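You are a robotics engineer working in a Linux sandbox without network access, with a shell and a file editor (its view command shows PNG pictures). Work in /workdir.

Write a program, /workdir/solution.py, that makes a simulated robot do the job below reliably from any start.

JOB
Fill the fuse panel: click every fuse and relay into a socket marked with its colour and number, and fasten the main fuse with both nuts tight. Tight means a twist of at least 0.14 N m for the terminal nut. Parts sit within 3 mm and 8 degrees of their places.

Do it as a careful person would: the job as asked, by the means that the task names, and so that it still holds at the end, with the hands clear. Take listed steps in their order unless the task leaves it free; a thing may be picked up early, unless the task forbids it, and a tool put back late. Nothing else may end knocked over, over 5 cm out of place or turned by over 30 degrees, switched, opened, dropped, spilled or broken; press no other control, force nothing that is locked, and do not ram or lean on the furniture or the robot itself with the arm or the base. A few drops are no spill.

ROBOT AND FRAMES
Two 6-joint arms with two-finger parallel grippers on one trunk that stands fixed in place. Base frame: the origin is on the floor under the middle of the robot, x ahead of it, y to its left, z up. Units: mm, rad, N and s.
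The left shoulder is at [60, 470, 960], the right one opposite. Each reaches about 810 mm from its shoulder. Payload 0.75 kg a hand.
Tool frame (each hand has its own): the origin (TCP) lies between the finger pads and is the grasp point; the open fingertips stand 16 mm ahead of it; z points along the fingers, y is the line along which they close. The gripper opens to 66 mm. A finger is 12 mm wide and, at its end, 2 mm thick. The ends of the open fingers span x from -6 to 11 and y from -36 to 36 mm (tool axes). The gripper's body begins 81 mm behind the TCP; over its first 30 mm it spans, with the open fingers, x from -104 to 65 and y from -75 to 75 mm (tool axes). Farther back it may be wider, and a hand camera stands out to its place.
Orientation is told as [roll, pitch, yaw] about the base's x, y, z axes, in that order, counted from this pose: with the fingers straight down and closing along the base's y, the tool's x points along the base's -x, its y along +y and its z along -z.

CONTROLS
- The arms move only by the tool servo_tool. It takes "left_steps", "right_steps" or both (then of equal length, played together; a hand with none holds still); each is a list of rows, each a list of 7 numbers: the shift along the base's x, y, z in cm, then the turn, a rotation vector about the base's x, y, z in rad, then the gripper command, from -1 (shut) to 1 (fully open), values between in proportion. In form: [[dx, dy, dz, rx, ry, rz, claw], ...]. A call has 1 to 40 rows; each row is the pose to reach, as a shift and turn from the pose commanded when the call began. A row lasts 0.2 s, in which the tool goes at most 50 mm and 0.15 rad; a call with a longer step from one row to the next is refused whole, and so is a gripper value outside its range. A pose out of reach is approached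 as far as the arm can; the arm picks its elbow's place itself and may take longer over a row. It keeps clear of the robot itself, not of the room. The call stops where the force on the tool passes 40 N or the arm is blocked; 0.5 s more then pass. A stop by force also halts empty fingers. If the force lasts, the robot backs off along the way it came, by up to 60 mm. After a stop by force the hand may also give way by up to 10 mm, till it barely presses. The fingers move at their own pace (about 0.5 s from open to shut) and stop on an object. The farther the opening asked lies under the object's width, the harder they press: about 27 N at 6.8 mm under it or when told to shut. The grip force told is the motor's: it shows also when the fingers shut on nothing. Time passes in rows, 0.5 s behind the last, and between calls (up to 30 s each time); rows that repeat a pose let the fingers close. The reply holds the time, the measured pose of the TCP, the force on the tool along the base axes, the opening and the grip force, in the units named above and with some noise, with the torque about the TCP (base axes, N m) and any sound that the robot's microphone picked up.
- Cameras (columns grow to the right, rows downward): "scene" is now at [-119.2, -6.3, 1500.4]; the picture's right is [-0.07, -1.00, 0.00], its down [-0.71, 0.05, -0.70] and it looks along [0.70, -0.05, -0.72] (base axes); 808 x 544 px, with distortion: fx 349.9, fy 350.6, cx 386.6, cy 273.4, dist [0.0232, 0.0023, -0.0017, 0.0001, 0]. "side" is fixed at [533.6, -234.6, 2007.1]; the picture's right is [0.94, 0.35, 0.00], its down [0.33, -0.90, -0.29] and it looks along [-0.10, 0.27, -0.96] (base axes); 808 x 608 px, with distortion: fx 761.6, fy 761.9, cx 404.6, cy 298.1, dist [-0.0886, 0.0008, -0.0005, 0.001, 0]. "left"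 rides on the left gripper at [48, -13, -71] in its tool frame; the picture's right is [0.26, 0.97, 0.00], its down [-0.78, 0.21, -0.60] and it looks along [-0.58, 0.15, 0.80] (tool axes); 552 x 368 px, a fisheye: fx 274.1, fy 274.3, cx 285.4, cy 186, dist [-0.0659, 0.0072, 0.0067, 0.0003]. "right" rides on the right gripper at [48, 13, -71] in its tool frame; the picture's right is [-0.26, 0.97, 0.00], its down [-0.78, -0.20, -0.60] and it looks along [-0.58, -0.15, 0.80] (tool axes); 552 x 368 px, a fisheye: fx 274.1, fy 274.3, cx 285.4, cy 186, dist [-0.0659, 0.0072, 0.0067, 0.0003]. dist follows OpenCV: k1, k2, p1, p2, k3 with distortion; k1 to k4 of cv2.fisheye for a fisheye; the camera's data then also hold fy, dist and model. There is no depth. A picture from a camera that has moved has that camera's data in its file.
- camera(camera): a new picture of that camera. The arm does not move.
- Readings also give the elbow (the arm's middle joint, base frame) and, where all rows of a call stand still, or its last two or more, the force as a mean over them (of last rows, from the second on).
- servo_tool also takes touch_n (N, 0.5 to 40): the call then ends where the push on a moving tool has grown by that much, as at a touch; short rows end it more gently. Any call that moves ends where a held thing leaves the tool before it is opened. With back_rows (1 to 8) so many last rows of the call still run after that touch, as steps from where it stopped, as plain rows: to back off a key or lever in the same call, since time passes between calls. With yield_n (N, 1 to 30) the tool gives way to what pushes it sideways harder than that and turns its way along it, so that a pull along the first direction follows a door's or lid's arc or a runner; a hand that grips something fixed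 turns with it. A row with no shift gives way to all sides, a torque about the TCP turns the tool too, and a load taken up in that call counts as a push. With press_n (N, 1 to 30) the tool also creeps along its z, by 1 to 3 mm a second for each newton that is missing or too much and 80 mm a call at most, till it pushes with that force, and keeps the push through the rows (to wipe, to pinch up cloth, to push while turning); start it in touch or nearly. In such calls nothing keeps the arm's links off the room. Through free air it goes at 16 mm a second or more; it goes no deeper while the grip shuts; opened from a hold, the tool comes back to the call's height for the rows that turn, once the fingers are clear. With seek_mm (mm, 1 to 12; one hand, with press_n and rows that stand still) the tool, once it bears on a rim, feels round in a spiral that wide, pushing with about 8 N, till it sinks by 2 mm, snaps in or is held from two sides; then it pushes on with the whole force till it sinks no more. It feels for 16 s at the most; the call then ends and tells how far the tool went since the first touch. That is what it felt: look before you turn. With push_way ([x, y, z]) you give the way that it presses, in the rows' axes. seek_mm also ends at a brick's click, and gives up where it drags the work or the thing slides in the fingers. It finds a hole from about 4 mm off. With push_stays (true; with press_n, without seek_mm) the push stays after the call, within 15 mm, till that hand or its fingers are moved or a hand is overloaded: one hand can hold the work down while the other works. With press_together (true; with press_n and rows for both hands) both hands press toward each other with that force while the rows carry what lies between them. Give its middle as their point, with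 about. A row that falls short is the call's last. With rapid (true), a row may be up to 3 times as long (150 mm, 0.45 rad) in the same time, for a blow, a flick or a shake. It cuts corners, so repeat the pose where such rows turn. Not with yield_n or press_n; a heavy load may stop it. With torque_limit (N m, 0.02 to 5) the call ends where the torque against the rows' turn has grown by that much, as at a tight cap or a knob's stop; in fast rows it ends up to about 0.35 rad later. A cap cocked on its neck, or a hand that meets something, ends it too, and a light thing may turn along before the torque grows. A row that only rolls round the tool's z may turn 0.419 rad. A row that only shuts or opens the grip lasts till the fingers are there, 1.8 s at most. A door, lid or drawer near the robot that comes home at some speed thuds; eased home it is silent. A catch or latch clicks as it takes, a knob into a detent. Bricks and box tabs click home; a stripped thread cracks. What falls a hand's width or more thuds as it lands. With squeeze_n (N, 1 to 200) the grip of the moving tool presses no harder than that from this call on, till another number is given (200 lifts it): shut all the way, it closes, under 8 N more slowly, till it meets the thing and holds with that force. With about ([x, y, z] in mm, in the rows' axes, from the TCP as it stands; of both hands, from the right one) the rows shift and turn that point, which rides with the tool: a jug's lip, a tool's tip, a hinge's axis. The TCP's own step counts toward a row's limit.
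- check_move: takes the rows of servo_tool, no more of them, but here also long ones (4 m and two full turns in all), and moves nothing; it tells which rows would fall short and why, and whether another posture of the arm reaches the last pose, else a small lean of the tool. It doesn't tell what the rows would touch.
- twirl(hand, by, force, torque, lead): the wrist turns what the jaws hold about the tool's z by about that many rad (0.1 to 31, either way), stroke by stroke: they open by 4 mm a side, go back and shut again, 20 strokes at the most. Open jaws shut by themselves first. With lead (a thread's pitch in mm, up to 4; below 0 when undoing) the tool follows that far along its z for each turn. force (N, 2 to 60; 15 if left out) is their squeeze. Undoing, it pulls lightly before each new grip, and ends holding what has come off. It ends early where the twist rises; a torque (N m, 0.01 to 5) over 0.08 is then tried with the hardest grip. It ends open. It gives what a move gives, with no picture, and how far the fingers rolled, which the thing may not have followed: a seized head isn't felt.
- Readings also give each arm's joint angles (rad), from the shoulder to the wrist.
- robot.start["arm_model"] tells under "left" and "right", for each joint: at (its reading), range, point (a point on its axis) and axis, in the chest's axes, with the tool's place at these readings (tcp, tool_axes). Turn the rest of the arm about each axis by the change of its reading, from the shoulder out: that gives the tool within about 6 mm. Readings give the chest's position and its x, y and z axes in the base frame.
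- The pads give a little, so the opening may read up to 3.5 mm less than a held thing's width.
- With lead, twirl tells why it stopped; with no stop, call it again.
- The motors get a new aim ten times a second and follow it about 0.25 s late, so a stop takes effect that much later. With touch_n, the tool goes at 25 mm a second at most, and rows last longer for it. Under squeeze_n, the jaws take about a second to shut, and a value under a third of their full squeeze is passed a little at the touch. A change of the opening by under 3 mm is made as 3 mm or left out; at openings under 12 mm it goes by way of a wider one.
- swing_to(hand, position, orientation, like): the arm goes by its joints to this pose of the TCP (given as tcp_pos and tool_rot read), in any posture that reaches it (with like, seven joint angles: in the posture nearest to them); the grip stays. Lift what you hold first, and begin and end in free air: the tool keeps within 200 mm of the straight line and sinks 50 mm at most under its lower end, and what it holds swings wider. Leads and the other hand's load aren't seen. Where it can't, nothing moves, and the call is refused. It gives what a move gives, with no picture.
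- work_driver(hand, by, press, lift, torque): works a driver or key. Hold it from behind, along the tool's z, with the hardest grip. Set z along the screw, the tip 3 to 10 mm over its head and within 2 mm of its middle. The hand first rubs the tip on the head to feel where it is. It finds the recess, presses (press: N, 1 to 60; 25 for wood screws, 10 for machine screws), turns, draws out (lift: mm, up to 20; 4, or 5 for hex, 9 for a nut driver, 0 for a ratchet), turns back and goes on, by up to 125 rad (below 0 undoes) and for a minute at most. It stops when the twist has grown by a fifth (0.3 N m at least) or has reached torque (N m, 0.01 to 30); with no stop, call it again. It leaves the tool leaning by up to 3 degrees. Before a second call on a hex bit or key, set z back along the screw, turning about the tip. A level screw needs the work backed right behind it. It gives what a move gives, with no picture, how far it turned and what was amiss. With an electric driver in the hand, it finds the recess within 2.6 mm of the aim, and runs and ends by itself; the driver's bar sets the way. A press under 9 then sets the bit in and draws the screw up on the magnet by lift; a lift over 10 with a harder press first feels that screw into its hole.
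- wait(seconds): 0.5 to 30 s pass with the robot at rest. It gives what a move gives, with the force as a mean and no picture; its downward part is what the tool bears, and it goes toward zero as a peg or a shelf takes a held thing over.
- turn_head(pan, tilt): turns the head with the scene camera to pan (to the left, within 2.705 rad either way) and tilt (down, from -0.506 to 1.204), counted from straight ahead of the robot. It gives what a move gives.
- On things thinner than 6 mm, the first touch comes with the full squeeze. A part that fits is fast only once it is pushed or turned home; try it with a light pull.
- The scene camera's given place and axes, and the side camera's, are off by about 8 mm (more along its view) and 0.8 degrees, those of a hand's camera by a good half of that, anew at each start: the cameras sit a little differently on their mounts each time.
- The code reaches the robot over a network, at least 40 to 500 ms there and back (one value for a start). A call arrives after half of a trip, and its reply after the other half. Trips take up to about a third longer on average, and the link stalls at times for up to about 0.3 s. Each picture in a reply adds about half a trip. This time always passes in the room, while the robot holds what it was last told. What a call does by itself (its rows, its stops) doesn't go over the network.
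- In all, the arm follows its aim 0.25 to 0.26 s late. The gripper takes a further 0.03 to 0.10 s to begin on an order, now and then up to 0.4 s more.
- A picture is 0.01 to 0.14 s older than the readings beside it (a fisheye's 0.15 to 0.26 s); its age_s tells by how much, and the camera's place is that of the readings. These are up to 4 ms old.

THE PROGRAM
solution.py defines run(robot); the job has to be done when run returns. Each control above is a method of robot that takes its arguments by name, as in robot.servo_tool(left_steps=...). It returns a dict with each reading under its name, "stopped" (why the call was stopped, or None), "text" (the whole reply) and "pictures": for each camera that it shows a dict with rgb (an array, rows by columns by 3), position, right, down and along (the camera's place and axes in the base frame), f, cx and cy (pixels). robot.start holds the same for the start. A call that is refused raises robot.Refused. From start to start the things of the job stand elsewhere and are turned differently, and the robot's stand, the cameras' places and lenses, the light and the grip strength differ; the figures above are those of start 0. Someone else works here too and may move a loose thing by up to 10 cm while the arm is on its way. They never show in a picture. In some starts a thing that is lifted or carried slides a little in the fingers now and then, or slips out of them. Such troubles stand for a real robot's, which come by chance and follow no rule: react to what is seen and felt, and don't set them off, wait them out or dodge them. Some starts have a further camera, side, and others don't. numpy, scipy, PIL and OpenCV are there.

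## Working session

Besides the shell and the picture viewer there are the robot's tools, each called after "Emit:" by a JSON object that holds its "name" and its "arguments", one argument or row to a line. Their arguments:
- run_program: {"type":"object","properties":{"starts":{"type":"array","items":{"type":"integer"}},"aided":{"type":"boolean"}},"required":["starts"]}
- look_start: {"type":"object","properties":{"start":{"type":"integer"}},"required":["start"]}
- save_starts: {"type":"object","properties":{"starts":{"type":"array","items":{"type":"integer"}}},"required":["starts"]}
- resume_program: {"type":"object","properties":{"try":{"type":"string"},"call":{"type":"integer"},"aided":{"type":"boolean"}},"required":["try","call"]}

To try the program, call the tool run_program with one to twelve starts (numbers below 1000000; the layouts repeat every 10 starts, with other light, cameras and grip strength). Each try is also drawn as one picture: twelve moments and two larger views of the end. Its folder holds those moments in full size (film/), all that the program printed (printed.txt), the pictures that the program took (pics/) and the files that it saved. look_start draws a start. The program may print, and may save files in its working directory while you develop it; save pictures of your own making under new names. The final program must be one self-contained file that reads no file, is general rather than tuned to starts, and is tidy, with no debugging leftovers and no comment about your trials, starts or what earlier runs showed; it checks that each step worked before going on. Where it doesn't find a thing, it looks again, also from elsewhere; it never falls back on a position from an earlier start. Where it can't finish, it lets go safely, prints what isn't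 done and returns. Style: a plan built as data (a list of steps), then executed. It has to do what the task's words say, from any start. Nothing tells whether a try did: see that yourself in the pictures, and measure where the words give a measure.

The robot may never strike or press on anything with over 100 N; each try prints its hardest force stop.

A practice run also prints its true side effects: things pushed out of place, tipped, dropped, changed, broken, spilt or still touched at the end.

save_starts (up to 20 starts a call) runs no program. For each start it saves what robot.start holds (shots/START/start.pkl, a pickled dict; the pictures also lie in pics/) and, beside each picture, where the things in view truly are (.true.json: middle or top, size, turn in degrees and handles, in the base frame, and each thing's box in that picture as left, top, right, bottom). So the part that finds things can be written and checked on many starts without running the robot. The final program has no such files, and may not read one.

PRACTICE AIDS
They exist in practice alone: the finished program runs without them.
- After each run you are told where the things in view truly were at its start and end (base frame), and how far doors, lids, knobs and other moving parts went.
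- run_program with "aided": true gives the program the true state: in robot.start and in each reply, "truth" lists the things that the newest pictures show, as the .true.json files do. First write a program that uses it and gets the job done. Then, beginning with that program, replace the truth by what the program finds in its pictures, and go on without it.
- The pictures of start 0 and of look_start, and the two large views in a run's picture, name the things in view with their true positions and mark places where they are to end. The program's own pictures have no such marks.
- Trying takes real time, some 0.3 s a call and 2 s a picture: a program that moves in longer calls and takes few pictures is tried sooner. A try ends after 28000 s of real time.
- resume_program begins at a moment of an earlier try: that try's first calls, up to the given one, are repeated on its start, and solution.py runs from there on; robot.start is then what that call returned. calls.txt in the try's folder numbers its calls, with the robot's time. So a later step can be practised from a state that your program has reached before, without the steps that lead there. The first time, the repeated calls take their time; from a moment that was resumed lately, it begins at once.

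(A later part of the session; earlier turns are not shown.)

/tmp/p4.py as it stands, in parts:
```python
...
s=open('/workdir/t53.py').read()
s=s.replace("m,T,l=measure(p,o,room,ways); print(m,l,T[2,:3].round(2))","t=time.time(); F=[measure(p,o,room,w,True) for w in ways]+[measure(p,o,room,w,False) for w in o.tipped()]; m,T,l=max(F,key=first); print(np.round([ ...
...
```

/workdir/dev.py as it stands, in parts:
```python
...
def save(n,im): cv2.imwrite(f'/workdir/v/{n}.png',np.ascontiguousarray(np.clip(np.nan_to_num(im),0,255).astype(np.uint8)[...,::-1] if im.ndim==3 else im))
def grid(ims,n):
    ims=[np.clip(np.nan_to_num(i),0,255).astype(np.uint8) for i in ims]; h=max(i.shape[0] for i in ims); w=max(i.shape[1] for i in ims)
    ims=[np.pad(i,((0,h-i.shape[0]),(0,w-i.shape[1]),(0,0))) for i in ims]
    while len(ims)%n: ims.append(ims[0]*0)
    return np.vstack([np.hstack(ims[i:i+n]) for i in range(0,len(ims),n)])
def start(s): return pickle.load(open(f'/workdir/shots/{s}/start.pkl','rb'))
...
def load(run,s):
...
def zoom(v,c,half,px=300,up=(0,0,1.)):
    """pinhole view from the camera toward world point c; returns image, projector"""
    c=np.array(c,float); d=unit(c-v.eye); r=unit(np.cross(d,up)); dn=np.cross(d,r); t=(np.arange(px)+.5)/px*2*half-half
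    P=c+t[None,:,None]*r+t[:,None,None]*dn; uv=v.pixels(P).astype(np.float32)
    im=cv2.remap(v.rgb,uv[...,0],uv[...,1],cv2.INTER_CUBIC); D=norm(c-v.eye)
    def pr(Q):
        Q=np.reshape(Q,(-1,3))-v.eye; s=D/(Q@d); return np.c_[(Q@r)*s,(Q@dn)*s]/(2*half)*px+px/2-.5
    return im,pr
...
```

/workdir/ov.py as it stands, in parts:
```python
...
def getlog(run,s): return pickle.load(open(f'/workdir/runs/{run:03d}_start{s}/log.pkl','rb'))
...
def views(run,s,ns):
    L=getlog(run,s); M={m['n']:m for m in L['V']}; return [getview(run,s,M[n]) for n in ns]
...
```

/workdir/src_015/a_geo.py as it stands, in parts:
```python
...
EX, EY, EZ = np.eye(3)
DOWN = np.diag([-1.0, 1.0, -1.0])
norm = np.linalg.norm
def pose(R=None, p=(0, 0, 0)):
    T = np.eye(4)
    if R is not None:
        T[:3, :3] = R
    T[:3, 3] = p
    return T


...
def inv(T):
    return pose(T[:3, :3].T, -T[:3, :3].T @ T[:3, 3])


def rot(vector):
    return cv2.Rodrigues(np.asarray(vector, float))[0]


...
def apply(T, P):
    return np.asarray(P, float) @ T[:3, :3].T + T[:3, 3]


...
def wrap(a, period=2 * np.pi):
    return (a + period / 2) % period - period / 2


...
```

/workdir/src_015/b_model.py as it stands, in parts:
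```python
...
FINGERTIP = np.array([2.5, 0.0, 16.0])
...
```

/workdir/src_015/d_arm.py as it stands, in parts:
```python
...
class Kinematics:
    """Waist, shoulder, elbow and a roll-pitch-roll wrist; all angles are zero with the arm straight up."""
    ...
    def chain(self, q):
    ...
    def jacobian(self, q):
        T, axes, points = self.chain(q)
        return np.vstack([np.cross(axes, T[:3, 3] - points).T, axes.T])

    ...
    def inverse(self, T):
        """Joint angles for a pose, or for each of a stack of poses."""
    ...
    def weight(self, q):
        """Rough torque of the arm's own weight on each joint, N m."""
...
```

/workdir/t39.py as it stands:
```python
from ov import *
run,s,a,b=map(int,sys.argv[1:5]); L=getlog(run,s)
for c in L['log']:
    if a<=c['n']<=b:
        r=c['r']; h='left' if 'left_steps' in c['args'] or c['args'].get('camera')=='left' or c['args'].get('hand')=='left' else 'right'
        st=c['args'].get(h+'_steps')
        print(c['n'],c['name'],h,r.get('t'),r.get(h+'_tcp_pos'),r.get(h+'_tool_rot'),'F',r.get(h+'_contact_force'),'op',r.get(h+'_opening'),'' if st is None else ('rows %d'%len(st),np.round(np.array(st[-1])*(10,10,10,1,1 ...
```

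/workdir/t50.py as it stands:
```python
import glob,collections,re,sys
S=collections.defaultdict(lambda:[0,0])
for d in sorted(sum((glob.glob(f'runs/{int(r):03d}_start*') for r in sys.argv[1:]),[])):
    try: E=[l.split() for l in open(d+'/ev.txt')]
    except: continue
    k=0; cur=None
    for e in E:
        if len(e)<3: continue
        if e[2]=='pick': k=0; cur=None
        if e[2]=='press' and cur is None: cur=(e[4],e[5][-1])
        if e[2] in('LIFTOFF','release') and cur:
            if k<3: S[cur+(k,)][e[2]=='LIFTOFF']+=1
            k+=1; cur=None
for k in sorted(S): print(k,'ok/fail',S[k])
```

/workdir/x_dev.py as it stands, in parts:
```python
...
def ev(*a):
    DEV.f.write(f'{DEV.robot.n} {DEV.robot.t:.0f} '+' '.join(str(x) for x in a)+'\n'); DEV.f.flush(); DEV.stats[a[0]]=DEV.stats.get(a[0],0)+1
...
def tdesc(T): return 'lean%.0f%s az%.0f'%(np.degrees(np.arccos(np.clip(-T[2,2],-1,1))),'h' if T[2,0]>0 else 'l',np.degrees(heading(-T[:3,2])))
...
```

```bash
cd /workdir && python t50.py 15 | tail -20; python t39.py 15 33 306 310 | cut -c1-200
```

```text
('blade', 'h', 0) ok/fail [6, 5]
('blade', 'h', 1) ok/fail [1, 2]
('blade', 'h', 2) ok/fail [1, 0]
('blade', 'l', 0) ok/fail [31, 15]
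('blade', 'l', 1) ok/fail [6, 8]
('blade', 'l', 2) ok/fail [1, 5]
('cartridge', 'h', 0) ok/fail [25, 5]
('cartridge', 'h', 1) ok/fail [3, 2]
('cartridge', 'h', 2) ok/fail [1, 1]
('cartridge', 'l', 0) ok/fail [1, 0]
('main', 'h', 0) ok/fail [3, 0]
('main', 'l', 0) ok/fail [2, 0]
('nut', 'h', 0) ok/fail [7, 2]
('nut', 'h', 1) ok/fail [1, 1]
('nut', 'h', 2) ok/fail [1, 0]
('relay', 'h', 0) ok/fail [11, 15]
('relay', 'h', 1) ok/fail [7, 5]
('relay', 'h', 2) ok/fail [2, 2]
('relay', 'l', 0) ok/fail [1, 1]
306 servo_tool left 805.9 [679.2, 81.3, 863.8] [-0.374, -0.791, -0.19] F [-3.6, 3.2, 3.2] op 65.7 ('rows 13', array([149.04,  -8.79, -26.06,  -0.08,   0.43,   1.07,   1.  ])) 
307 camera left None None None F None op None  
308 servo_tool left 809.7 [677.4, 80.0, 840.3] [-0.38, -0.793, -0.202] F [4.7, -3.9, 4.2] op 65.7 ('rows 8', array([  0.23,   6.54, -26.38,   0.  ,   0.  ,  -0.01,   1.  ])) 
309 servo_tool left 812.9 [671.0, 141.0, 838.3] [-0.372, -0.792, -0.21] F [13.8, -7.5, -3.9] op 65.7 ('rows 12', array([-3.45, 60.97, 14.98,  0.  , -0.02,  0.01,  1.  ])) 
310 servo_tool left 814.7 [671.3, 141.7, 857.7] [-0.375, -0.789, -0.206] F [0.6, -0.8, -5.1] op 65.7 ('rows 5', array([ 2.63, -2.51, 32.94, -0.02, -0.02,  0.  ,  1.  ])) 
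```

```bash
cd /workdir && cat > t55.py <<'E'
import re,sys,glob,collections,numpy as np
C=collections.Counter(); rows=[]
for run in sys.argv[1:]:
  for f in sorted(glob.glob(f'runs/{int(run):03d}_start*/ev.txt')):
    seq=[]
    for l in open(f):
        w=l.split()
        if len(w)<3: continue
        if w[2]=='pick': width=w[6]
        if w[2]=='press':
            a=[float(x) for x in w[7].split(',')]; b=[float(x) for x in w[10].split(',')]; lean=int(re.sub(r'\D','',w[5])); az=np.radians(int(w[6][2:]))
            seq.append((w[4],width,lean,az,a,b,'CLICK' in l,f,w[0]))
        elif w[2] in('LIFTOFF','release') and seq:
            k=seq[0][0]; ok=w[2]=='release'
            C[k,seq[0][1],len(seq),ok]+=1; rows.append((seq,ok)); seq=[]
for k in sorted(C): print(k,C[k])
for kind in('blade','relay','cartridge'):
  for lo,hi in((0,22),(22,32),(32,42),(42,70)):
    R=[(s,ok) for s,ok in rows if s[0][0]==kind and lo<=s[0][2]<hi]
    if not R: continue
    rad=lambda s,p:-(p[0]*np.cos(s[3])+p[1]*np.sin(s[3]))
    F=[s[0] for s,ok in R if len(s)==1 and not ok]; G=[s[0] for s,ok in R if ok]
    print(kind,lo,hi,'n',len(R),'ok',len(G),'nohole',len(F),'jam',len(R)-len(G)-len(F),'| ok start/end radial',np.round([np.mean([rad(s,s[4]) for s in G]),np.mean([rad(s,s[5]) for s in G])],1) if G else '','| nohole',np.round([np.mean([rad(s,s[4]) for s in F]),np.mean([rad(s,s[5]) for s in F])],1) if F else '')
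E
python t55.py 14 15
```

```text
('blade', '29', 1, False) 18
('blade', '29', 1, True) 58
('blade', '29', 2, True) 25
('blade', '29', 3, False) 48
('blade', '29', 3, True) 18
('cartridge', '12', 1, False) 5
('cartridge', '12', 1, True) 9
('cartridge', '12', 3, False) 6
('cartridge', '15', 1, False) 24
('cartridge', '15', 1, True) 32
('cartridge', '15', 2, False) 2
('cartridge', '15', 2, True) 4
('cartridge', '15', 3, False) 16
('cartridge', '15', 3, True) 1
('main', '17', 1, True) 5
('main', '25', 1, True) 2
('nut', '20', 1, False) 3
('nut', '20', 1, True) 13
('nut', '20', 2, False) 5
('relay', '22', 1, False) 12
('relay', '22', 1, True) 17
('relay', '22', 2, True) 2
('relay', '22', 3, False) 3
('relay', '26', 1, False) 16
('relay', '26', 1, True) 16
('relay', '26', 2, True) 6
('relay', '26', 3, False) 13
('relay', '34', 1, False) 2
('relay', '34', 2, False) 2
('relay', '34', 2, True) 1
('relay', '34', 3, False) 7
('relay', '34', 3, True) 1
blade 0 22 n 1 ok 0 nohole 0 jam 1 | ok start/end radial  | nohole 
blade 22 32 n 15 ok 1 nohole 0 jam 14 | ok start/end radial [0.5 2.9] | nohole 
blade 32 42 n 5 ok 1 nohole 1 jam 3 | ok start/end radial [-0.8 -0.9] | nohole [1.6 2. ]
blade 42 70 n 146 ok 99 nohole 17 jam 30 | ok start/end radial [0.2 1.4] | nohole [1.6 2.9]
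relay 0 22 n 13 ok 9 nohole 3 jam 1 | ok start/end radial [-0.3  1.7] | nohole [0.7 4.1]
relay 22 32 n 19 ok 10 nohole 1 jam 8 | ok start/end radial [-0.4  1.3] | nohole [-0.3  4.1]
relay 32 42 n 26 ok 13 nohole 9 jam 4 | ok start/end radial [-0.6  1.6] | nohole [0.2 2.1]
relay 42 70 n 40 ok 11 nohole 17 jam 12 | ok start/end radial [0.1 0.8] | nohole [-0.3  1. ]
cartridge 0 22 n 20 ok 18 nohole 2 jam 0 | ok start/end radial [-0.5  2. ] | nohole [-0.9  0.4]
cartridge 22 32 n 45 ok 6 nohole 20 jam 19 | ok start/end radial [-0.5  0.7] | nohole [-0.2  4. ]
cartridge 32 42 n 19 ok 14 nohole 3 jam 2 | ok start/end radial [-0.   0.9] | nohole [1.2 5.9]
cartridge 42 70 n 15 ok 8 nohole 4 jam 3 | ok start/end radial [-0.1  0.6] | nohole [-0.1  1.8]
```

```bash
cd /workdir && cat > t56.py <<'E'
from ov import *
st=pickle.load(open('shots/0/start.pkl','rb'))
def rd(r,h): return pose(Rotation.from_euler("xyz", r[h+"_tool_rot"]).as_matrix() @ DOWN,r[h+'_tcp_pos'])
for run,s in((15,30),(15,35),(15,33)):
  L=getlog(run,s)
  for h in('left','right'):
    kin=Kinematics(st['arm_model'][h],np.array(st['chest position'])); cmd=None; X=[];Y=[];W=[]
    for c in L['log']:
        a,r=c['args'],c['r']
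        if c['name']=='swing_to' and a['hand']==h: cmd=pose(Rotation.from_euler("xyz",a['orientation']).as_matrix()@DOWN,a['position'])
        elif c['name']=='servo_tool' and h+'_steps' in a and cmd is not None:
            if 'press_n' in a or r['stopped']: cmd=None; continue
            row=np.array(a[h+'_steps'][-1]); cmd=pose(rot(row[3:6])@cmd[:3,:3],cmd[:3,3]+10*row[:3])
        else: continue
        q=kin.inverse(rd(r,h)); J=kin.jacobian(q); J[:3]/=1000
        F=np.array(r[h+'_contact_force']); M=np.array(r[h+'_moment'])
        X.append(wrap(kin.inverse(cmd)-q)); Y.append(np.r_[J.T@np.r_[F,M],J[:3].T@F,J[3:].T@M]); W.append(kin.weight(q))
    X,Y,W=map(np.array,(X,Y,W)); out=[]
    for j in range(6):
        A=np.c_[np.ones(len(X)),W[:,j],Y[:,6+j],Y[:,12+j]]; ok=np.abs(X[:,j])<.1
        f=np.linalg.lstsq(A[ok],X[ok,j],rcond=None)[0]; out.append('j%d w%.4f F%.4f M%.4f res%.4f/%.4f'%(j,f[1],f[2],f[3],(X[ok,j]-A[ok]@f).std(),X[ok,j].std()))
    print(s,h,len(X)); print('  '+'\n  '.join(out))
E
python t56.py
```

```text
30 left 583
  j0 w-0.0000 F-0.0009 M0.0054 res0.0032/0.0034
  j1 w0.0010 F-0.0049 M-0.0200 res0.0113/0.0136
  j2 w-0.0055 F-0.0034 M-0.0073 res0.0062/0.0099
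  j3 w-0.0133 F0.0030 M0.0054 res0.0047/0.0060
  j4 w-0.0035 F-0.0000 M-0.0066 res0.0044/0.0046
  j5 w0.0401 F-0.0000 M-0.0586 res0.0056/0.0073
30 right 376
  j0 w0.0000 F-0.0063 M0.0028 res0.0075/0.0139
  j1 w0.0023 F-0.0043 M-0.0093 res0.0093/0.0115
  j2 w-0.0033 F-0.0041 M-0.0090 res0.0086/0.0120
  j3 w-0.0037 F0.0002 M0.0001 res0.0071/0.0072
  j4 w-0.0182 F-0.0002 M-0.0049 res0.0085/0.0089
  j5 w0.0681 F-0.0000 M-0.0515 res0.0094/0.0105
35 left 659
  j0 w0.0000 F-0.0011 M-0.0030 res0.0042/0.0043
  j1 w-0.0001 F-0.0048 M-0.0276 res0.0115/0.0133
  j2 w-0.0055 F-0.0034 M-0.0027 res0.0071/0.0109
  j3 w-0.0173 F0.0004 M-0.0157 res0.0057/0.0074
  j4 w-0.0069 F-0.0000 M-0.0108 res0.0051/0.0057
  j5 w-0.0520 F-0.0000 M-0.0608 res0.0066/0.0079
35 right 339
  j0 w-0.0000 F-0.0047 M-0.0116 res0.0054/0.0087
  j1 w0.0024 F-0.0036 M-0.0087 res0.0092/0.0108
  j2 w-0.0057 F-0.0038 M-0.0058 res0.0077/0.0114
  j3 w-0.0065 F-0.0017 M-0.0166 res0.0051/0.0055
  j4 w-0.0019 F-0.0000 M-0.0127 res0.0060/0.0062
  j5 w-0.0464 F0.0000 M-0.0426 res0.0066/0.0077
33 left 804
  j0 w-0.0000 F-0.0016 M-0.0054 res0.0044/0.0046
  j1 w0.0003 F-0.0054 M-0.0175 res0.0108/0.0139
  j2 w-0.0025 F-0.0037 M-0.0040 res0.0072/0.0107
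  j3 w-0.0126 F0.0006 M-0.0169 res0.0058/0.0067
  j4 w-0.0049 F0.0002 M-0.0125 res0.0059/0.0061
  j5 w0.0009 F-0.0000 M-0.0585 res0.0071/0.0088
33 right 368
  j0 w-0.0000 F-0.0009 M0.0015 res0.0046/0.0047
  j1 w0.0015 F-0.0046 M-0.0081 res0.0113/0.0139
  j2 w-0.0021 F-0.0028 M0.0045 res0.0100/0.0122
  j3 w-0.0070 F0.0023 M-0.0195 res0.0069/0.0074
  j4 w-0.0065 F-0.0006 M-0.0204 res0.0065/0.0071
  j5 w0.0604 F-0.0000 M-0.0540 res0.0120/0.0128
```

```bash
cd /workdir && python t55.py 15 | tail -12; cat >> t55.py <<'E'
if len(sys.argv)==2:
  for s,ok in rows:
    if s[0][0]=='blade' and not ok and len(s)==3: print(s[0][7][-14:-7],s[0][8],'lean',[x[2] for x in s],'az%.0f'%np.degrees(s[0][3]),s[0][4],'=>',[x[5] for x in s])
E
python t55.py 15 | grep "^start" | cut -c1-190
```

```text
('relay', '34', 2, False) 2
('relay', '34', 3, False) 6
blade 32 42 n 1 ok 1 nohole 0 jam 0 | ok start/end radial [-0.8 -0.9] | nohole 
blade 42 70 n 87 ok 46 nohole 15 jam 26 | ok start/end radial [0.  1.1] | nohole [1.6 2.9]
relay 0 22 n 5 ok 3 nohole 1 jam 1 | ok start/end radial [-0.1  1.6] | nohole [-1.8  1.1]
relay 22 32 n 6 ok 5 nohole 1 jam 0 | ok start/end radial [-0.9  1.3] | nohole [-0.3  4.1]
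relay 32 42 n 13 ok 6 nohole 4 jam 3 | ok start/end radial [-0.9  0.7] | nohole [0.4 3. ]
relay 42 70 n 23 ok 8 nohole 6 jam 9 | ok start/end radial [-0.5  0.8] | nohole [-0.3  2. ]
cartridge 0 22 n 10 ok 9 nohole 1 jam 0 | ok start/end radial [-0.9  1.7] | nohole [-1.3 -1.3]
cartridge 22 32 n 8 ok 5 nohole 2 jam 1 | ok start/end radial [-0.7  0.3] | nohole [-0.7 -0.3]
cartridge 32 42 n 14 ok 11 nohole 3 jam 0 | ok start/end radial [0.1 0.8] | nohole [1.2 5.9]
cartridge 42 70 n 6 ok 5 nohole 1 jam 0 | ok start/end radial [-0.3  0.4] | nohole [0.5 3.9]
start30 156 lean [48, 50, 52] az90 [-0.4, 0.1, 14.2] => [[-1.9, -1.4, 6.1], [-0.3, -4.4, 6.1], [-1.0, -3.2, 5.2]]
start34 294 lean [52, 53, 54] az90 [1.0, 0.3, 13.6] => [[0.8, -2.3, 6.4], [1.2, -3.1, 5.8], [1.2, -3.8, 5.8]]
start34 306 lean [53, 55, 56] az90 [0.2, -0.7, 14.2] => [[1.9, -3.1, 7.6], [1.6, -3.7, 7.0], [1.7, -3.9, 6.7]]
start34 334 lean [55, 58, 59] az89 [0.8, -3.3, 18.0] => [[-1.5, -16.9, 2.9], [0.7, -20.5, 1.3], [1.2, -20.8, 1.5]]
start35 244 lean [47, 49, 51] az90 [-0.6, -0.8, 12.4] => [[1.8, -2.5, 5.6], [2.0, -4.2, 5.7], [1.4, -2.9, 4.1]]
start35 256 lean [48, 50, 51] az89 [0.5, -1.5, 13.2] => [[1.7, -5.4, 7.1], [1.9, -9.6, 6.6], [1.2, -8.1, 6.3]]
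start35 290 lean [45, 47, 49] az89 [0.4, -0.3, 12.7] => [[1.7, -1.3, 6.5], [2.1, -3.2, 6.5], [1.6, -1.5, 5.7]]
start35 344 lean [52, 54, 56] az90 [-0.9, -0.4, 12.7] => [[2.0, -1.7, 6.7], [2.2, -3.0, 6.5], [1.2, -1.7, 5.0]]
start35 436 lean [51, 53, 56] az90 [1.7, -1.4, 15.0] => [[-0.3, -0.0, 9.0], [1.8, -1.2, 4.9], [1.3, -0.0, 3.9]]
start35 448 lean [51, 53, 55] az89 [1.4, -0.9, 12.7] => [[2.3, -1.2, 5.3], [2.8, -1.9, 5.4], [2.2, -0.4, 5.4]]
start35 460 lean [52, 54, 56] az89 [1.6, 1.3, 14.7] => [[1.7, -0.3, 6.8], [1.6, -1.1, 5.8], [1.1, -0.7, 5.1]]
start37 122 lean [49, 51, 53] az90 [1.6, 0.4, 14.3] => [[2.7, -3.3, 5.8], [3.1, -5.3, 6.0], [2.5, -3.7, 4.3]]
start37 134 lean [51, 53, 55] az90 [-0.5, 0.5, 12.5] => [[2.9, -3.9, 6.2], [2.6, -6.1, 6.7], [2.4, -4.9, 5.9]]
start37 146 lean [50, 52, 55] az89 [2.1, -1.8, 14.1] => [[2.7, -5.1, 6.8], [3.2, -9.2, 6.8], [2.1, -7.9, 6.5]]
start37 209 lean [46, 48, 49] az90 [1.4, 0.6, 13.9] => [[2.7, -3.2, 5.6], [2.9, -5.5, 5.8], [2.8, -6.7, 5.8]]
start37 341 lean [53, 54, 57] az87 [1.0, 0.4, 13.2] => [[2.1, 1.5, 5.9], [1.9, -2.2, 4.8], [2.5, -0.2, 5.2]]
start37 353 lean [52, 53, 55] az89 [0.9, 0.6, 13.5] => [[1.9, -0.9, 5.8], [2.3, -2.4, 5.4], [1.9, -1.0, 4.7]]
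start37 373 lean [55, 57, 59] az90 [1.6, 0.3, 14.6] => [[2.3, -0.7, 6.0], [2.0, -1.6, 5.1], [1.6, -1.0, 4.5]]
start37 475 lean [51, 52, 53] az88 [2.0, 0.4, 13.0] => [[1.9, -1.1, 5.5], [2.0, -1.9, 5.0], [2.2, -2.3, 4.9]]
start38 143 lean [44, 45, 47] az90 [1.4, 1.5, 12.8] => [[2.0, -1.2, 5.2], [2.5, -3.1, 5.5], [1.7, -1.9, 3.7]]
start38 155 lean [44, 46, 48] az90 [0.2, 0.4, 12.4] => [[1.7, -1.6, 6.3], [2.1, -5.1, 5.9], [2.0, -6.1, 6.1]]
start38 252 lean [46, 48, 50] az89 [0.8, -0.2, 13.1] => [[2.2, -2.6, 5.5], [2.3, -4.0, 5.6], [1.8, -2.1, 4.8]]
start38 284 lean [51, 53, 53] az91 [1.1, -0.5, 14.0] => [[1.2, -0.7, 3.4], [1.8, -1.4, 3.8], [1.7, -1.1, 4.5]]
start38 310 lean [50, 52, 54] az90 [-1.0, 0.6, 12.7] => [[1.8, -0.2, 3.8], [2.2, -1.4, 3.8], [2.3, -1.5, 3.8]]
start38 322 lean [52, 54, 54] az89 [0.7, 0.2, 13.1] => [[2.4, 0.9, 6.0], [2.8, 0.5, 6.0], [2.7, 0.3, 6.6]]
start38 348 lean [52, 53, 53] az92 [1.4, -0.8, 14.5] => [[1.4, 0.1, 3.1], [2.2, -0.2, 3.3], [2.2, -0.2, 3.2]]
```

```bash
cd /workdir && grep -h "left the tool\|has left the fingers" runs/01[2-5]_start*/ev.txt -l | xargs grep -H "left the tool\|has left the fingers" | cut -c1-140 | grep -v TROUBLE.*stopped; python - <<'E'
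import glob,re,numpy as np,collections
for f in sorted(glob.glob('/workdir/runs/01[45]_start*/ev.txt')):
    prev='';out=[];n=0
    for l in open(f):
        w=l.split()
        if len(w)<3: continue
        if w[2]=='gauge':
            k=[i for i,x in enumerate(w) if x=='op'][0]
            t=np.array(w[k-2].split(','),float); r=np.array(w[k-1].split(','),float)
            if prev=='gauge' or prev=='put':
                n+=1
                if np.linalg.norm(t)>1.8 or np.linalg.norm(r)>4: out.append(f'{w[0]}:{w[4][:4]}({w[k-2]} {np.linalg.norm(r):.0f}d)')
        if w[2] not in('rebase','HEARD'): prev=w[2]
    print(f[14:25],n,' '.join(out)[:260])
E
```

```text
runs/015_start34/ev.txt:852 2008 STOP stopped in row 28 (right hand): the held thing left the tool; the commanded pose is now the measured o
014_start20 77 175:blad(7.3,0.4,2.2 5d) 207:blad(-2.9,0.6,7.2 14d) 219:blad(3.2,0.3,-4.4 28d) 293:blad(-2.0,0.9,4.1 6d) 314:blad(-2.0,0.2,-1.5 43d) 428:rela(-1.3,-0.2,-0.9 8d) 1040:cart(-5.2,-0.1,-0.3 35d) 1084:cart(3.1,-1.0,-3.6 4d) 1104:cart(1.1,-0.6,-2.7 8d) 1170:cart(-0.
014_start21 0 
014_start22 0 
014_start23 0 
014_start24 25 190:blad(1.7,0.0,1.9 0d) 221:blad(-2.4,0.2,-3.0 63d)
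014_start25 24 315:blad(1.8,-0.6,-1.5 6d) 373:blad(-2.0,0.8,5.6 12d)
014_start26 51 153:blad(-0.1,0.1,0.6 5d) 684:cart(0.3,1.0,-1.8 3d) 701:cart(0.7,0.2,2.3 4d) 807:cart(-2.0,0.0,-1.0 8d)
014_start27 53 368:blad(-5.6,-0.6,-3.1 2d) 404:blad(9.4,1.6,-0.8 1d) 488:blad(-6.6,-1.6,-3.8 7d) 875:rela(-3.0,-0.0,-3.5 60d) 878:rela(-7.1,0.1,-1.5 55d)
014_start28 50 122:blad(0.2,-0.3,0.6 8d) 934:cart(1.5,-0.4,0.5 6d)
014_start29 79 122:blad(-0.4,-0.0,0.4 4d) 465:rela(2.7,-0.4,0.8 13d) 1035:cart(3.8,0.2,1.8 6d)
015_start30 46 153:blad(3.1,-0.2,1.2 1d) 288:blad(0.3,0.3,2.5 0d) 768:cart(0.1,0.1,1.8 0d)
015_start33 46 
015_start34 34 168:blad(2.1,0.0,1.5 0d) 343:blad(0.3,0.3,-4.9 53d)
015_start35 57 
015_start37 54 155:blad(0.9,-0.5,1.5 22d) 390:blad(-0.5,-0.0,3.9 20d)
015_start38 45 307:blad(1.4,-0.0,-1.2 1d) 331:blad(6.0,-0.2,-1.3 26d) 345:blad(1.5,-0.1,-1.1 1d)
```

```bash
cd /workdir && python - <<'E'
from ov import *
L=getlog(15,35)
best={}
for m in L['V']:
    if m['n']>200 or not m.get('placed'): continue
    eye=inv(m['T'])[:3,3]
    for k,c in(('b',(-47.6,18.25,-4)),('r',(59.15,30.7,-2)),('c',(7.25,49.7,-4))):
        d=eye-c; s=norm(d)+200*norm(d[:2])/norm(d)
        best.setdefault(k,[]).append((s,m['n'],c))
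ims=[]
for k in best:
    for s,n,c in sorted(best[k])[:2]:
        v=views(15,35,[n])[0]; im,pr=zoom(v,np.array(c),32,420,up=-v.T[1,:3]); im=np.clip((im/255.)**.55*255,0,255).astype(np.uint8); ims.append(im)
save('o',grid(ims,3))
E
```

```text
<stdin>:13: RuntimeWarning: invalid value encountered in power
<stdin>:13: RuntimeWarning: invalid value encountered in cast
```

View /workdir/v/o.png

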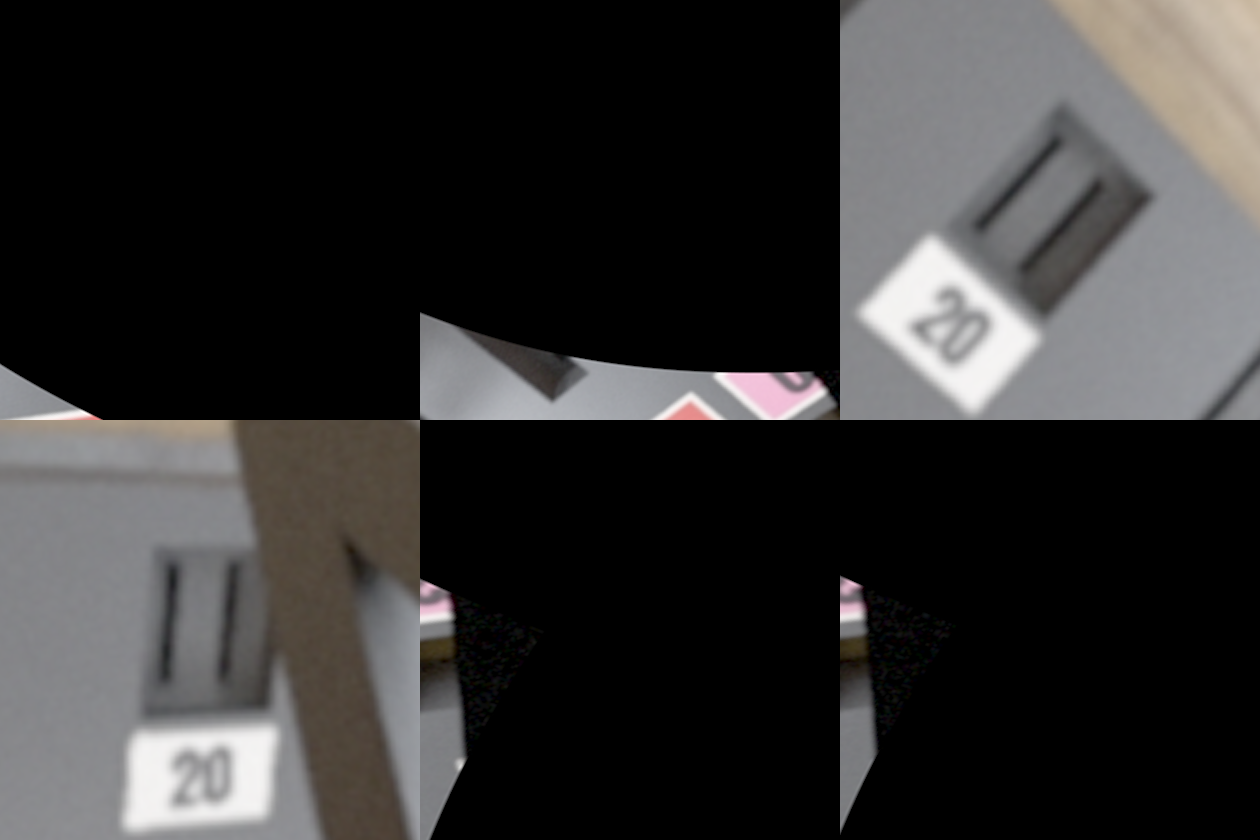

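```bash
cd /workdir && cat > t57.py <<'E'
import re,sys,glob,collections,numpy as np
kind=sys.argv[1]
for run in sys.argv[2:]:
  for f in sorted(glob.glob(f'runs/{int(run):03d}_start*/ev.txt')):
    seq=[]; pend=None
    for l in open(f):
        w=l.split()
        if len(w)<3: continue
        if w[2]=='press' and w[4]==kind: seq.append(w)
        elif w[2] in('LIFTOFF','release') and seq:
            s=('OK  ' if w[2]=='release' else 'fail')+f' {f[14:16]} {seq[0][0]} {seq[0][5]} {seq[0][7]} {seq[0][8]} => '+' | '.join(x[10]+' '+x[11]+' F'+x[x.index('F')+1] for x in seq); seq=[]
            if w[2]=='release': print(s)
            else: pend=s
        elif w[2]=='gauge' and pend:
            k=w.index('op'); print(pend,'slid',w[k-2],w[k-1]); pend=None
E
python t57.py blade 15 | grep "^OK" | cut -c1-175 | awk 'NR%2==0' ; python t57.py blade 15 | grep "^fail" | grep "|" | sed 's/|.*|/|..|/' | cut -c1-190 | awk 'NR%2==0'
```

```text
OK   30 168 lean57l -1.2,0.1,13.0 -0.2,0.1,0.1 => -0.9,-3.5,5.8 -2.8,-1.0,0.4 F0,1,1 | 0.4,-6.1,5.8 -5.4,-2.0,-0.7 F-18,19,24 | -0.3,-5.2,1.6 -9.1,-3.2,-2.1 F-3,4,4
OK   30 245 lean47h 1.5,-0.0,13.7 -0.1,-0.1,0.0 => 1.3,-0.2,1.5 -2.2,-0.7,1.0 F-3,1,1
OK   30 306 lean52l -2.0,0.1,11.1 0.2,0.1,-0.2 => -1.0,-0.8,5.4 -1.3,-0.5,-1.2 F-2,2,1 | -0.7,-2.1,4.8 -3.2,-1.1,-2.3 F-18,16,24 | -1.6,-1.6,0.5 -6.5,-2.3,-1.2 F-1,2,1
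OK   30 405 lean49h -0.7,0.9,13.5 -0.5,-0.1,-0.1 => 2.6,1.4,1.7 -2.0,-0.7,-0.2 F1,0,-0
OK   33 169 lean48l 2.7,0.3,12.5 0.0,-0.7,0.0 => 0.9,0.3,-1.3 -1.3,0.6,-2.2 F-15,10,-0
OK   33 231 lean48l 0.2,-1.6,15.1 -0.2,-0.7,-0.7 => 1.1,-1.7,5.5 -3.6,-0.9,-0.3 F4,0,3 | 2.1,-4.4,5.3 -6.1,-1.1,-0.9 F-14,17,24 | 2.0,-3.7,-1.1 -10.2,-2.5,-1.5 F3,-0,2
OK   33 299 lean52l 0.5,-0.7,15.2 -0.1,-0.2,-0.1 => 1.2,-1.0,3.3 -3.9,-1.3,-0.3 F-5,2,2 | 1.6,-2.4,3.0 -6.2,-1.7,-1.1 F-18,17,23 | 0.7,-1.5,-0.4 -9.7,-3.4,-1.1 F-4,1,0
OK   34 123 lean50l 0.5,0.1,13.6 0.1,-0.3,0.0 => 0.5,-1.6,0.6 -3.7,-1.5,-3.0 F-0,0,-0
OK   34 171 lean50l -1.7,0.0,13.3 0.1,0.1,0.0 => 0.7,-3.4,0.4 -1.7,-0.6,0.3 F-4,3,0
OK   34 217 lean51h -1.5,0.1,12.0 0.3,0.4,-0.0 => -1.0,-1.3,1.2 -3.1,-0.4,-0.9 F-1,1,2
OK   34 263 lean52l -1.9,-0.4,13.0 -0.1,0.4,-0.1 => 0.7,-1.7,1.2 -1.4,-0.6,-0.3 F-1,2,2
OK   35 139 lean37l 1.2,0.8,12.3 -0.2,-0.3,-0.4 => 0.4,0.9,3.8 -2.2,-1.6,0.0 F8,-14,12 | 1.4,-2.1,1.8 -4.2,-1.8,-0.4 F-11,16,23 | 1.9,-2.6,0.2 -4.9,-1.5,-0.5 F6,-3,3
OK   35 197 lean47l -0.4,-0.2,13.2 0.1,-0.1,0.1 => 0.8,0.0,0.5 -3.3,-1.2,0.5 F-2,1,1
OK   35 302 lean47l 0.8,-1.5,11.9 0.0,0.1,-0.0 => 1.8,0.6,5.1 -2.0,0.2,-0.9 F4,-9,9 | 2.0,-1.5,4.6 -3.7,-0.3,-1.9 F-14,15,23 | 1.8,-0.8,0.8 -7.0,-1.4,-4.4 F-3,2,-0
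OK   35 398 lean54l 0.5,-0.4,12.9 0.0,-0.1,-0.4 => 1.3,-0.2,-0.1 -3.5,-1.3,0.5 F-3,0,1
OK   37 175 lean43l 2.7,0.5,13.5 -0.1,-0.6,0.2 => 2.4,-2.7,5.2 -1.8,-1.7,-0.4 F-1,2,1 | 2.5,-4.4,4.9 -3.5,-2.1,-1.0 F-13,19,23 | 2.7,-4.6,0.1 -6.9,-3.2,-1.8 F-2,1,2
OK   37 273 lean47l 1.7,-0.9,14.2 -0.2,-0.3,0.2 => 2.5,-2.6,5.7 -2.8,-1.2,-0.1 F0,2,2 | 2.8,-4.1,5.4 -4.3,-1.6,-0.8 F-14,16,23 | 2.3,-4.0,-0.1 -7.7,-2.9,-1.1 F0,1,2
OK   37 324 lean47l 0.6,0.4,13.1 0.0,-0.3,-0.0 => 1.1,-0.9,0.2 -2.7,-1.7,0.5 F2,1,1
OK   37 442 lean53l -0.0,-0.3,13.9 -0.1,-0.2,-0.1 => 2.3,-0.4,4.5 -1.6,-0.4,-1.8 F-10,-1,11 | 2.7,-2.2,-0.1 -2.9,-1.1,-2.3 F-7,6,16
OK   38 181 lean45l 2.6,0.5,14.4 -0.2,-0.7,-0.2 => 2.6,-0.2,0.3 -3.7,-1.2,-0.7 F-1,0,2
OK   38 264 lean47l -0.4,0.9,12.9 0.0,0.3,0.0 => 1.8,-1.4,6.2 -2.0,-0.2,-0.1 F-5,2,1 | 2.2,-3.1,6.0 -3.8,-0.8,-0.8 F-11,14,24 | 1.5,-2.3,0.2 -7.4,-1.9,-1.8 F-2,2,1
OK   38 415 lean47l -0.5,-0.0,12.2 -0.0,-0.0,-0.1 => 1.3,0.1,-0.4 -3.3,-0.6,-0.6 F1,1,2
OK   38 448 lean57l -0.8,1.1,12.0 0.4,0.3,-0.0 => 1.1,-0.7,-0.1 -3.0,-0.9,-0.4 F1,1,3
fail 34 294 lean52l 1.0,0.3,13.6 0.1,-0.3,0.1 => 0.8,-2.3,6.4 -0.9,-0.5,-0.7 F-4,6,13 |..| 1.2,-3.8,5.8 -3.2,-1.7,-2.0 F-7,2,9 slid -0.6,0.2,-0.9 -0.1,0.1,-0.1
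fail 34 334 lean55l 0.8,-3.3,18.0 -0.3,0.0,0.4 => -1.5,-16.9,2.9 -3.2,-0.2,-0.5 F1,-1,1 |..| 1.2,-20.8,1.5 -6.4,-1.8,0.3 F-4,4,12 slid -5.1,-0.1,-0.2 0.3,-0.0,-0.6
fail 35 256 lean48l 0.5,-1.5,13.2 -0.3,-0.1,0.1 => 1.7,-5.4,7.1 -1.8,-0.5,-1.4 F-13,4,14 |..| 1.2,-8.1,6.3 -5.2,-1.0,-4.1 F-1,2,10 slid 0.0,0.3,-0.6 -1.2,14.8,-0.7
fail 35 344 lean52l -0.9,-0.4,12.7 0.3,0.3,-0.3 => 2.0,-1.7,6.7 -1.7,-0.9,-1.1 F-3,1,1 |..| 1.2,-1.7,5.0 -5.8,-2.2,-4.4 F-11,0,12 slid -0.1,0.2,-0.8 0.0,0.1,0.0
fail 35 448 lean51l 1.4,-0.9,12.7 -0.2,-0.0,0.4 => 2.3,-1.2,5.3 -1.8,0.2,-1.1 F3,0,12 |..| 2.2,-0.4,5.4 -5.6,-1.7,-5.2 F-5,-11,10 slid -0.5,-0.1,-0.6 0.2,-0.0,-0.3
fail 37 122 lean49l 1.6,0.4,14.3 -0.2,-0.1,0.4 => 2.7,-3.3,5.8 -1.7,-1.0,-0.8 F-4,3,2 |..| 2.5,-3.7,4.3 -5.6,-2.2,-1.6 F-1,-0,10 slid -0.2,0.1,-1.0 0.0,0.2,-0.3
fail 37 146 lean50l 2.1,-1.8,14.1 -0.1,-0.3,0.1 => 2.7,-5.1,6.8 -1.5,-0.9,-1.5 F-6,2,9 |..| 2.1,-7.9,6.5 -5.9,-1.8,-4.3 F-9,3,12 slid -0.2,0.5,-0.6 -0.2,0.3,0.2
fail 37 341 lean53l 1.0,0.4,13.2 0.1,-0.0,0.0 => 2.1,1.5,5.9 -1.9,-0.4,-3.0 F-14,-1,12 |..| 2.5,-0.2,5.2 -5.9,-1.3,-6.2 F2,-8,9 slid -0.7,0.2,-0.7 0.4,-0.0,-0.8
fail 37 373 lean55l 1.6,0.3,14.6 -0.3,-0.3,-0.0 => 2.3,-0.7,6.0 -3.1,-1.6,-0.7 F0,-0,0 |..| 1.6,-1.0,4.5 -7.3,-2.4,-6.1 F-13,-8,12 slid -0.5,0.3,-0.3 -0.4,0.2,0.6
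fail 38 143 lean44l 1.4,1.5,12.8 -0.1,-0.4,-0.1 => 2.0,-1.2,5.2 -2.8,-1.2,-0.5 F-1,2,1 |..| 1.7,-1.9,3.7 -6.3,-1.8,-2.9 F-2,4,11 slid -0.2,0.1,-1.0 0.0,0.8,-0.1
fail 38 252 lean46l 0.8,-0.2,13.1 -0.1,0.0,-0.1 => 2.2,-2.6,5.5 -2.0,-0.7,-1.4 F-4,3,2 |..| 1.8,-2.1,4.8 -6.1,-1.5,-5.3 F-12,2,13 slid -0.1,0.1,-1.0 0.3,0.7,-0.6
fail 38 310 lean50h -1.0,0.6,12.7 0.4,0.2,0.0 => 1.8,-0.2,3.8 -1.8,-0.3,-0.2 F-2,2,2 |..| 2.3,-1.5,3.8 -5.3,-3.2,2.3 F8,-2,9 slid 0.1,-0.2,-3.6 -0.0,-0.7,-0.0
fail 38 348 lean52h 1.4,-0.8,14.5 -0.2,-0.2,-0.0 => 1.4,0.1,3.1 -3.3,-1.5,1.0 F1,0,1 |..| 2.2,-0.2,3.2 -4.2,-1.5,-0.0 F-15,8,13 slid -0.3,-0.2,3.9 0.7,-29.4,0.3
```

```bash
cd /workdir && cat > t58.py <<'E'
from ov import *
st=pickle.load(open('shots/0/start.pkl','rb'))
def rd(r,h): return pose(Rotation.from_euler("xyz", r[h+"_tool_rot"]).as_matrix() @ DOWN,r[h+'_tcp_pos'])
c=np.array([.006,.005,.004,.017,.017,.055]); n=0
for run,s in((15,30),(15,35),(15,33),(15,37)):
  L=getlog(run,s)['log']
  for i,e in enumerate(L):
    a,r=e['args'],e['r']
    if 'press_n' in a and 'seek_mm' not in a:
        n+=1
        if n%3: continue
        h='left' if 'left_steps' in a else 'right'; kin=Kinematics(st['arm_model'][h],np.array(st['chest position']))
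        T=rd(r,h); q=kin.inverse(T); _,axes,pts=kin.chain(q); tip=apply(T,FINGERTIP); J=np.cross(axes,tip-pts).T/1000
        C=J@np.diag(c)@J.T*1000; F=np.linalg.solve(C,EZ); q0=kin.inverse(rd(L[i-1]['r'],h))
        print(s,e['n'],h[0],tdesc(T) if 0 else '','F',r[h+'_contact_force'],'pred',np.round(F/F[2]*r[h+'_contact_force'][2]),'Cez',np.round(C@EZ,2),'dq',np.round(q-q0,3),'pred',np.round(c*(J.T@EZ)*22,3),r.get('heard') or '')
E
python t58.py; python t57.py relay 15 | grep -v " 33 " | sed 's/|.*|/|..|/' | cut -c1-180 | grep ^fail
```

```text
30 169 l  F [-17.5, 19.4, 23.6] pred [-18.  25.  24.] Cez [ 0.51 -0.6   2.71] dq [ 0.007  0.016 -0.002 -0.064  0.019  0.083] pred [ 0.    -0.067 -0.031 -0.046  0.026  0.   ] 
30 521 l  F [-13.1, 7.8, 23.4] pred [-23.  13.  23.] Cez [ 0.87 -0.65  2.81] dq [-0.001  0.003  0.014  0.044 -0.044 -0.044] pred [ 0.    -0.07  -0.034  0.024 -0.029  0.   ] 
35 245 l  F [-14.5, 15.9, 23.6] pred [-14.  18.  24.] Cez [ 0.58 -0.56  2.16] dq [ 0.006  0.008  0.004 -0.046  0.007  0.055] pred [ 0.    -0.06  -0.028 -0.043  0.015  0.   ] 
35 303 l  F [-14.5, 15.4, 23.4] pred [-14.  18.  23.] Cez [ 0.58 -0.56  2.14] dq [ 0.005  0.009  0.003 -0.042  0.006  0.057] pred [ 0.    -0.06  -0.028 -0.044  0.015  0.   ] 
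35 437 l  F [-14.2, 11.1, 22.8] pred [-13.  14.  23.] Cez [ 0.53 -0.46  1.84] dq [ 0.01   0.023 -0.    -0.049  0.013  0.078] pred [ 0.    -0.053 -0.024 -0.045  0.032  0.   ] 
35 544 l  F [-23.2, 21.6, 23.1] pred [-27.  19.  23.] Cez [ 0.65 -0.61  3.35] dq [-0.005  0.01  -0.     0.051  0.001 -0.035] pred [ 0.    -0.076 -0.035  0.053 -0.006 -0.   ] 
33 300 l  F [-17.6, 17.1, 23.0] pred [-17.  19.  23.] Cez [ 0.63 -0.57  2.53] dq [ 0.009  0.014  0.003 -0.059  0.013  0.07 ] pred [ 0.    -0.066 -0.03  -0.048  0.013  0.   ] 
33 736 l  F [-5.9, 5.5, 21.6] pred [-33.  28.  22.] Cez [ 0.96 -0.65  4.01] dq [ 0.001 -0.001  0.031 -0.041 -0.087  0.031] pred [ 0.    -0.082 -0.04  -0.013 -0.055 -0.   ] 
33 857 l  F [-9.8, 5.1, 22.3] pred [-37.  31.  22.] Cez [ 0.97 -0.65  4.09] dq [-0.001  0.001  0.01  -0.019 -0.062  0.012] pred [ 0.    -0.082 -0.04  -0.007 -0.061 -0.   ] 
33 893 l  F [-6.3, 4.1, 23.2] pred [-35.  31.  23.] Cez [ 0.99 -0.6   3.92] dq [ 0.     0.001  0.005 -0.055 -0.063  0.053] pred [ 0.    -0.081 -0.04  -0.012 -0.056 -0.   ] 
37 135 l  F [-12.4, 18.9, 22.8] pred [-13.  22.  23.] Cez [ 0.51 -0.65  2.26] dq [ 0.007  0.01   0.004 -0.061  0.017  0.072] pred [ 0.    -0.062 -0.029 -0.041  0.02   0.   ] 
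37 210 l  F [-12.4, 16.6, 22.5] pred [-12.  19.  22.] Cez [ 0.55 -0.62  2.06] dq [ 0.007  0.008  0.007 -0.064  0.006  0.072] pred [ 0.    -0.059 -0.028 -0.038  0.012  0.   ] 
37 354 l  F [-14.5, 13.3, 22.8] pred [-11.  16.  23.] Cez [ 0.46 -0.49  1.61] dq [ 0.008  0.014 -0.    -0.034  0.02   0.057] pred [ 0.    -0.049 -0.022 -0.041  0.037  0.   ] 
37 476 l  F [-12.1, 10.6, 23.3] pred [-10.  13.  23.] Cez [ 0.44 -0.42  1.41] dq [ 0.006  0.01   0.001 -0.023  0.011  0.039] pred [ 0.    -0.045 -0.019 -0.041  0.039 -0.   ] 
fail 30 439 lean54h 0.2,-0.3,14.3 -0.5,-0.1,0.1 => 3.8,-3.1,9.1 -2.1,-2.7,-0.7 F-8,9,11 slid -0.0,0.1,0.3 0.2,-0.6,-0.4
fail 30 471 lean53h -0.0,0.6,16.3 -0.3,-0.2,0.4 => 0.6,-0.5,9.3 -1.7,-2.6,-1.2 F11,-10,10 slid -0.2,-0.0,0.2 0.2,0.2,-0.2
fail 30 479 lean52h -0.8,-0.9,16.4 -0.5,-0.2,0.2 => -0.2,-2.0,9.0 -1.4,-2.4,-1.2 F0,-2,13 slid -0.0,-0.0,0.1 0.0,0.0,-0.0
fail 30 520 lean32h -1.2,-1.3,18.1 -0.4,-0.1,0.2 => -0.1,-3.1,8.5 -1.5,-2.5,-0.2 F12,-8,9 |..| 5.7,-2.8,8.2 -3.3,-6.1,-1.6 F0,-4,11 slid 0.3,0.3,0.4 0.0,0.1,0.0
fail 34 411 lean29h -0.3,-1.3,14.3 -0.6,-0.1,0.3 => 3.9,-5.9,9.4 -1.3,-2.0,-0.3 F8,-5,8 slid -0.2,-0.1,-0.3 -0.0,-0.0,0.2
fail 35 543 lean56h 1.7,-0.8,19.0 -1.1,-0.5,0.1 => 1.3,-0.4,2.6 -0.2,-3.8,0.2 F9,-14,2 |..| 3.7,0.9,8.0 -1.5,-8.3,2.4 F10,-16,8 slid -0.8,-0.2,-1.4 -0.7,-9.0,0.2
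fail 35 620 lean32h -0.1,-2.0,14.9 -0.5,-0.2,0.0 => 1.2,-4.5,11.1 -2.0,-2.5,0.1 F6,-7,10 slid 0.1,-0.1,-0.4 0.1,0.1,0.1
fail 37 523 lean36h 0.4,-2.3,17.0 -0.3,-0.3,-0.1 => 0.4,-5.6,10.0 -1.8,-2.3,-1.5 F8,-9,9 slid 0.1,0.4,0.6 0.5,-0.1,-0.2
fail 37 531 lean36h 0.5,-2.5,16.8 -0.4,-0.5,-0.1 => 4.2,-5.9,9.8 -1.1,-2.3,0.4 F8,-10,7 slid -0.4,0.2,0.1 0.1,-0.0,0.2
fail 37 591 lean17h -0.8,1.8,11.8 0.2,-0.0,-0.1 => 3.6,-1.0,9.3 -1.0,-1.2,-0.6 F9,-6,10 slid -0.1,0.0,0.1 0.3,0.4,-0.1
fail 38 509 lean41h 0.4,-0.2,13.7 0.0,-0.2,-0.2 => 4.7,-5.0,9.5 -2.1,-1.9,1.8 F11,-6,8 slid -0.3,0.1,-0.7 -0.2,-7.1,-0.4
fail 38 517 lean48h 0.4,-0.4,15.2 -0.1,-0.2,-0.4 => -0.8,-1.7,11.1 -2.1,-2.0,0.7 F-5,2,9 slid -0.0,-0.1,-0.2 0.2,-1.4,-0.3
fail 38 525 lean52h -1.2,2.4,11.7 -0.0,0.0,-0.2 => 1.2,2.1,6.6 -4.9,-1.2,0.8 F-2,1,3 |..| 3.5,4.9,11.3 -6.7,-2.8,-1.6 F-3,2,11 slid 0.2,-0.0,0.1 0.2,-0.5,-0.0
fail 38 587 lean18h 3.6,-0.7,16.8 -0.4,-0.8,0.3 => 0.6,-0.5,6.0 -1.0,-1.3,-0.6 F-6,0,4 |..| 1.7,-1.6,3.7 -5.2,-2.6,-4.0 F-3,-14,10 slid 0.2,-0.3,-0.0 0.8,-0.6,-1.2
```

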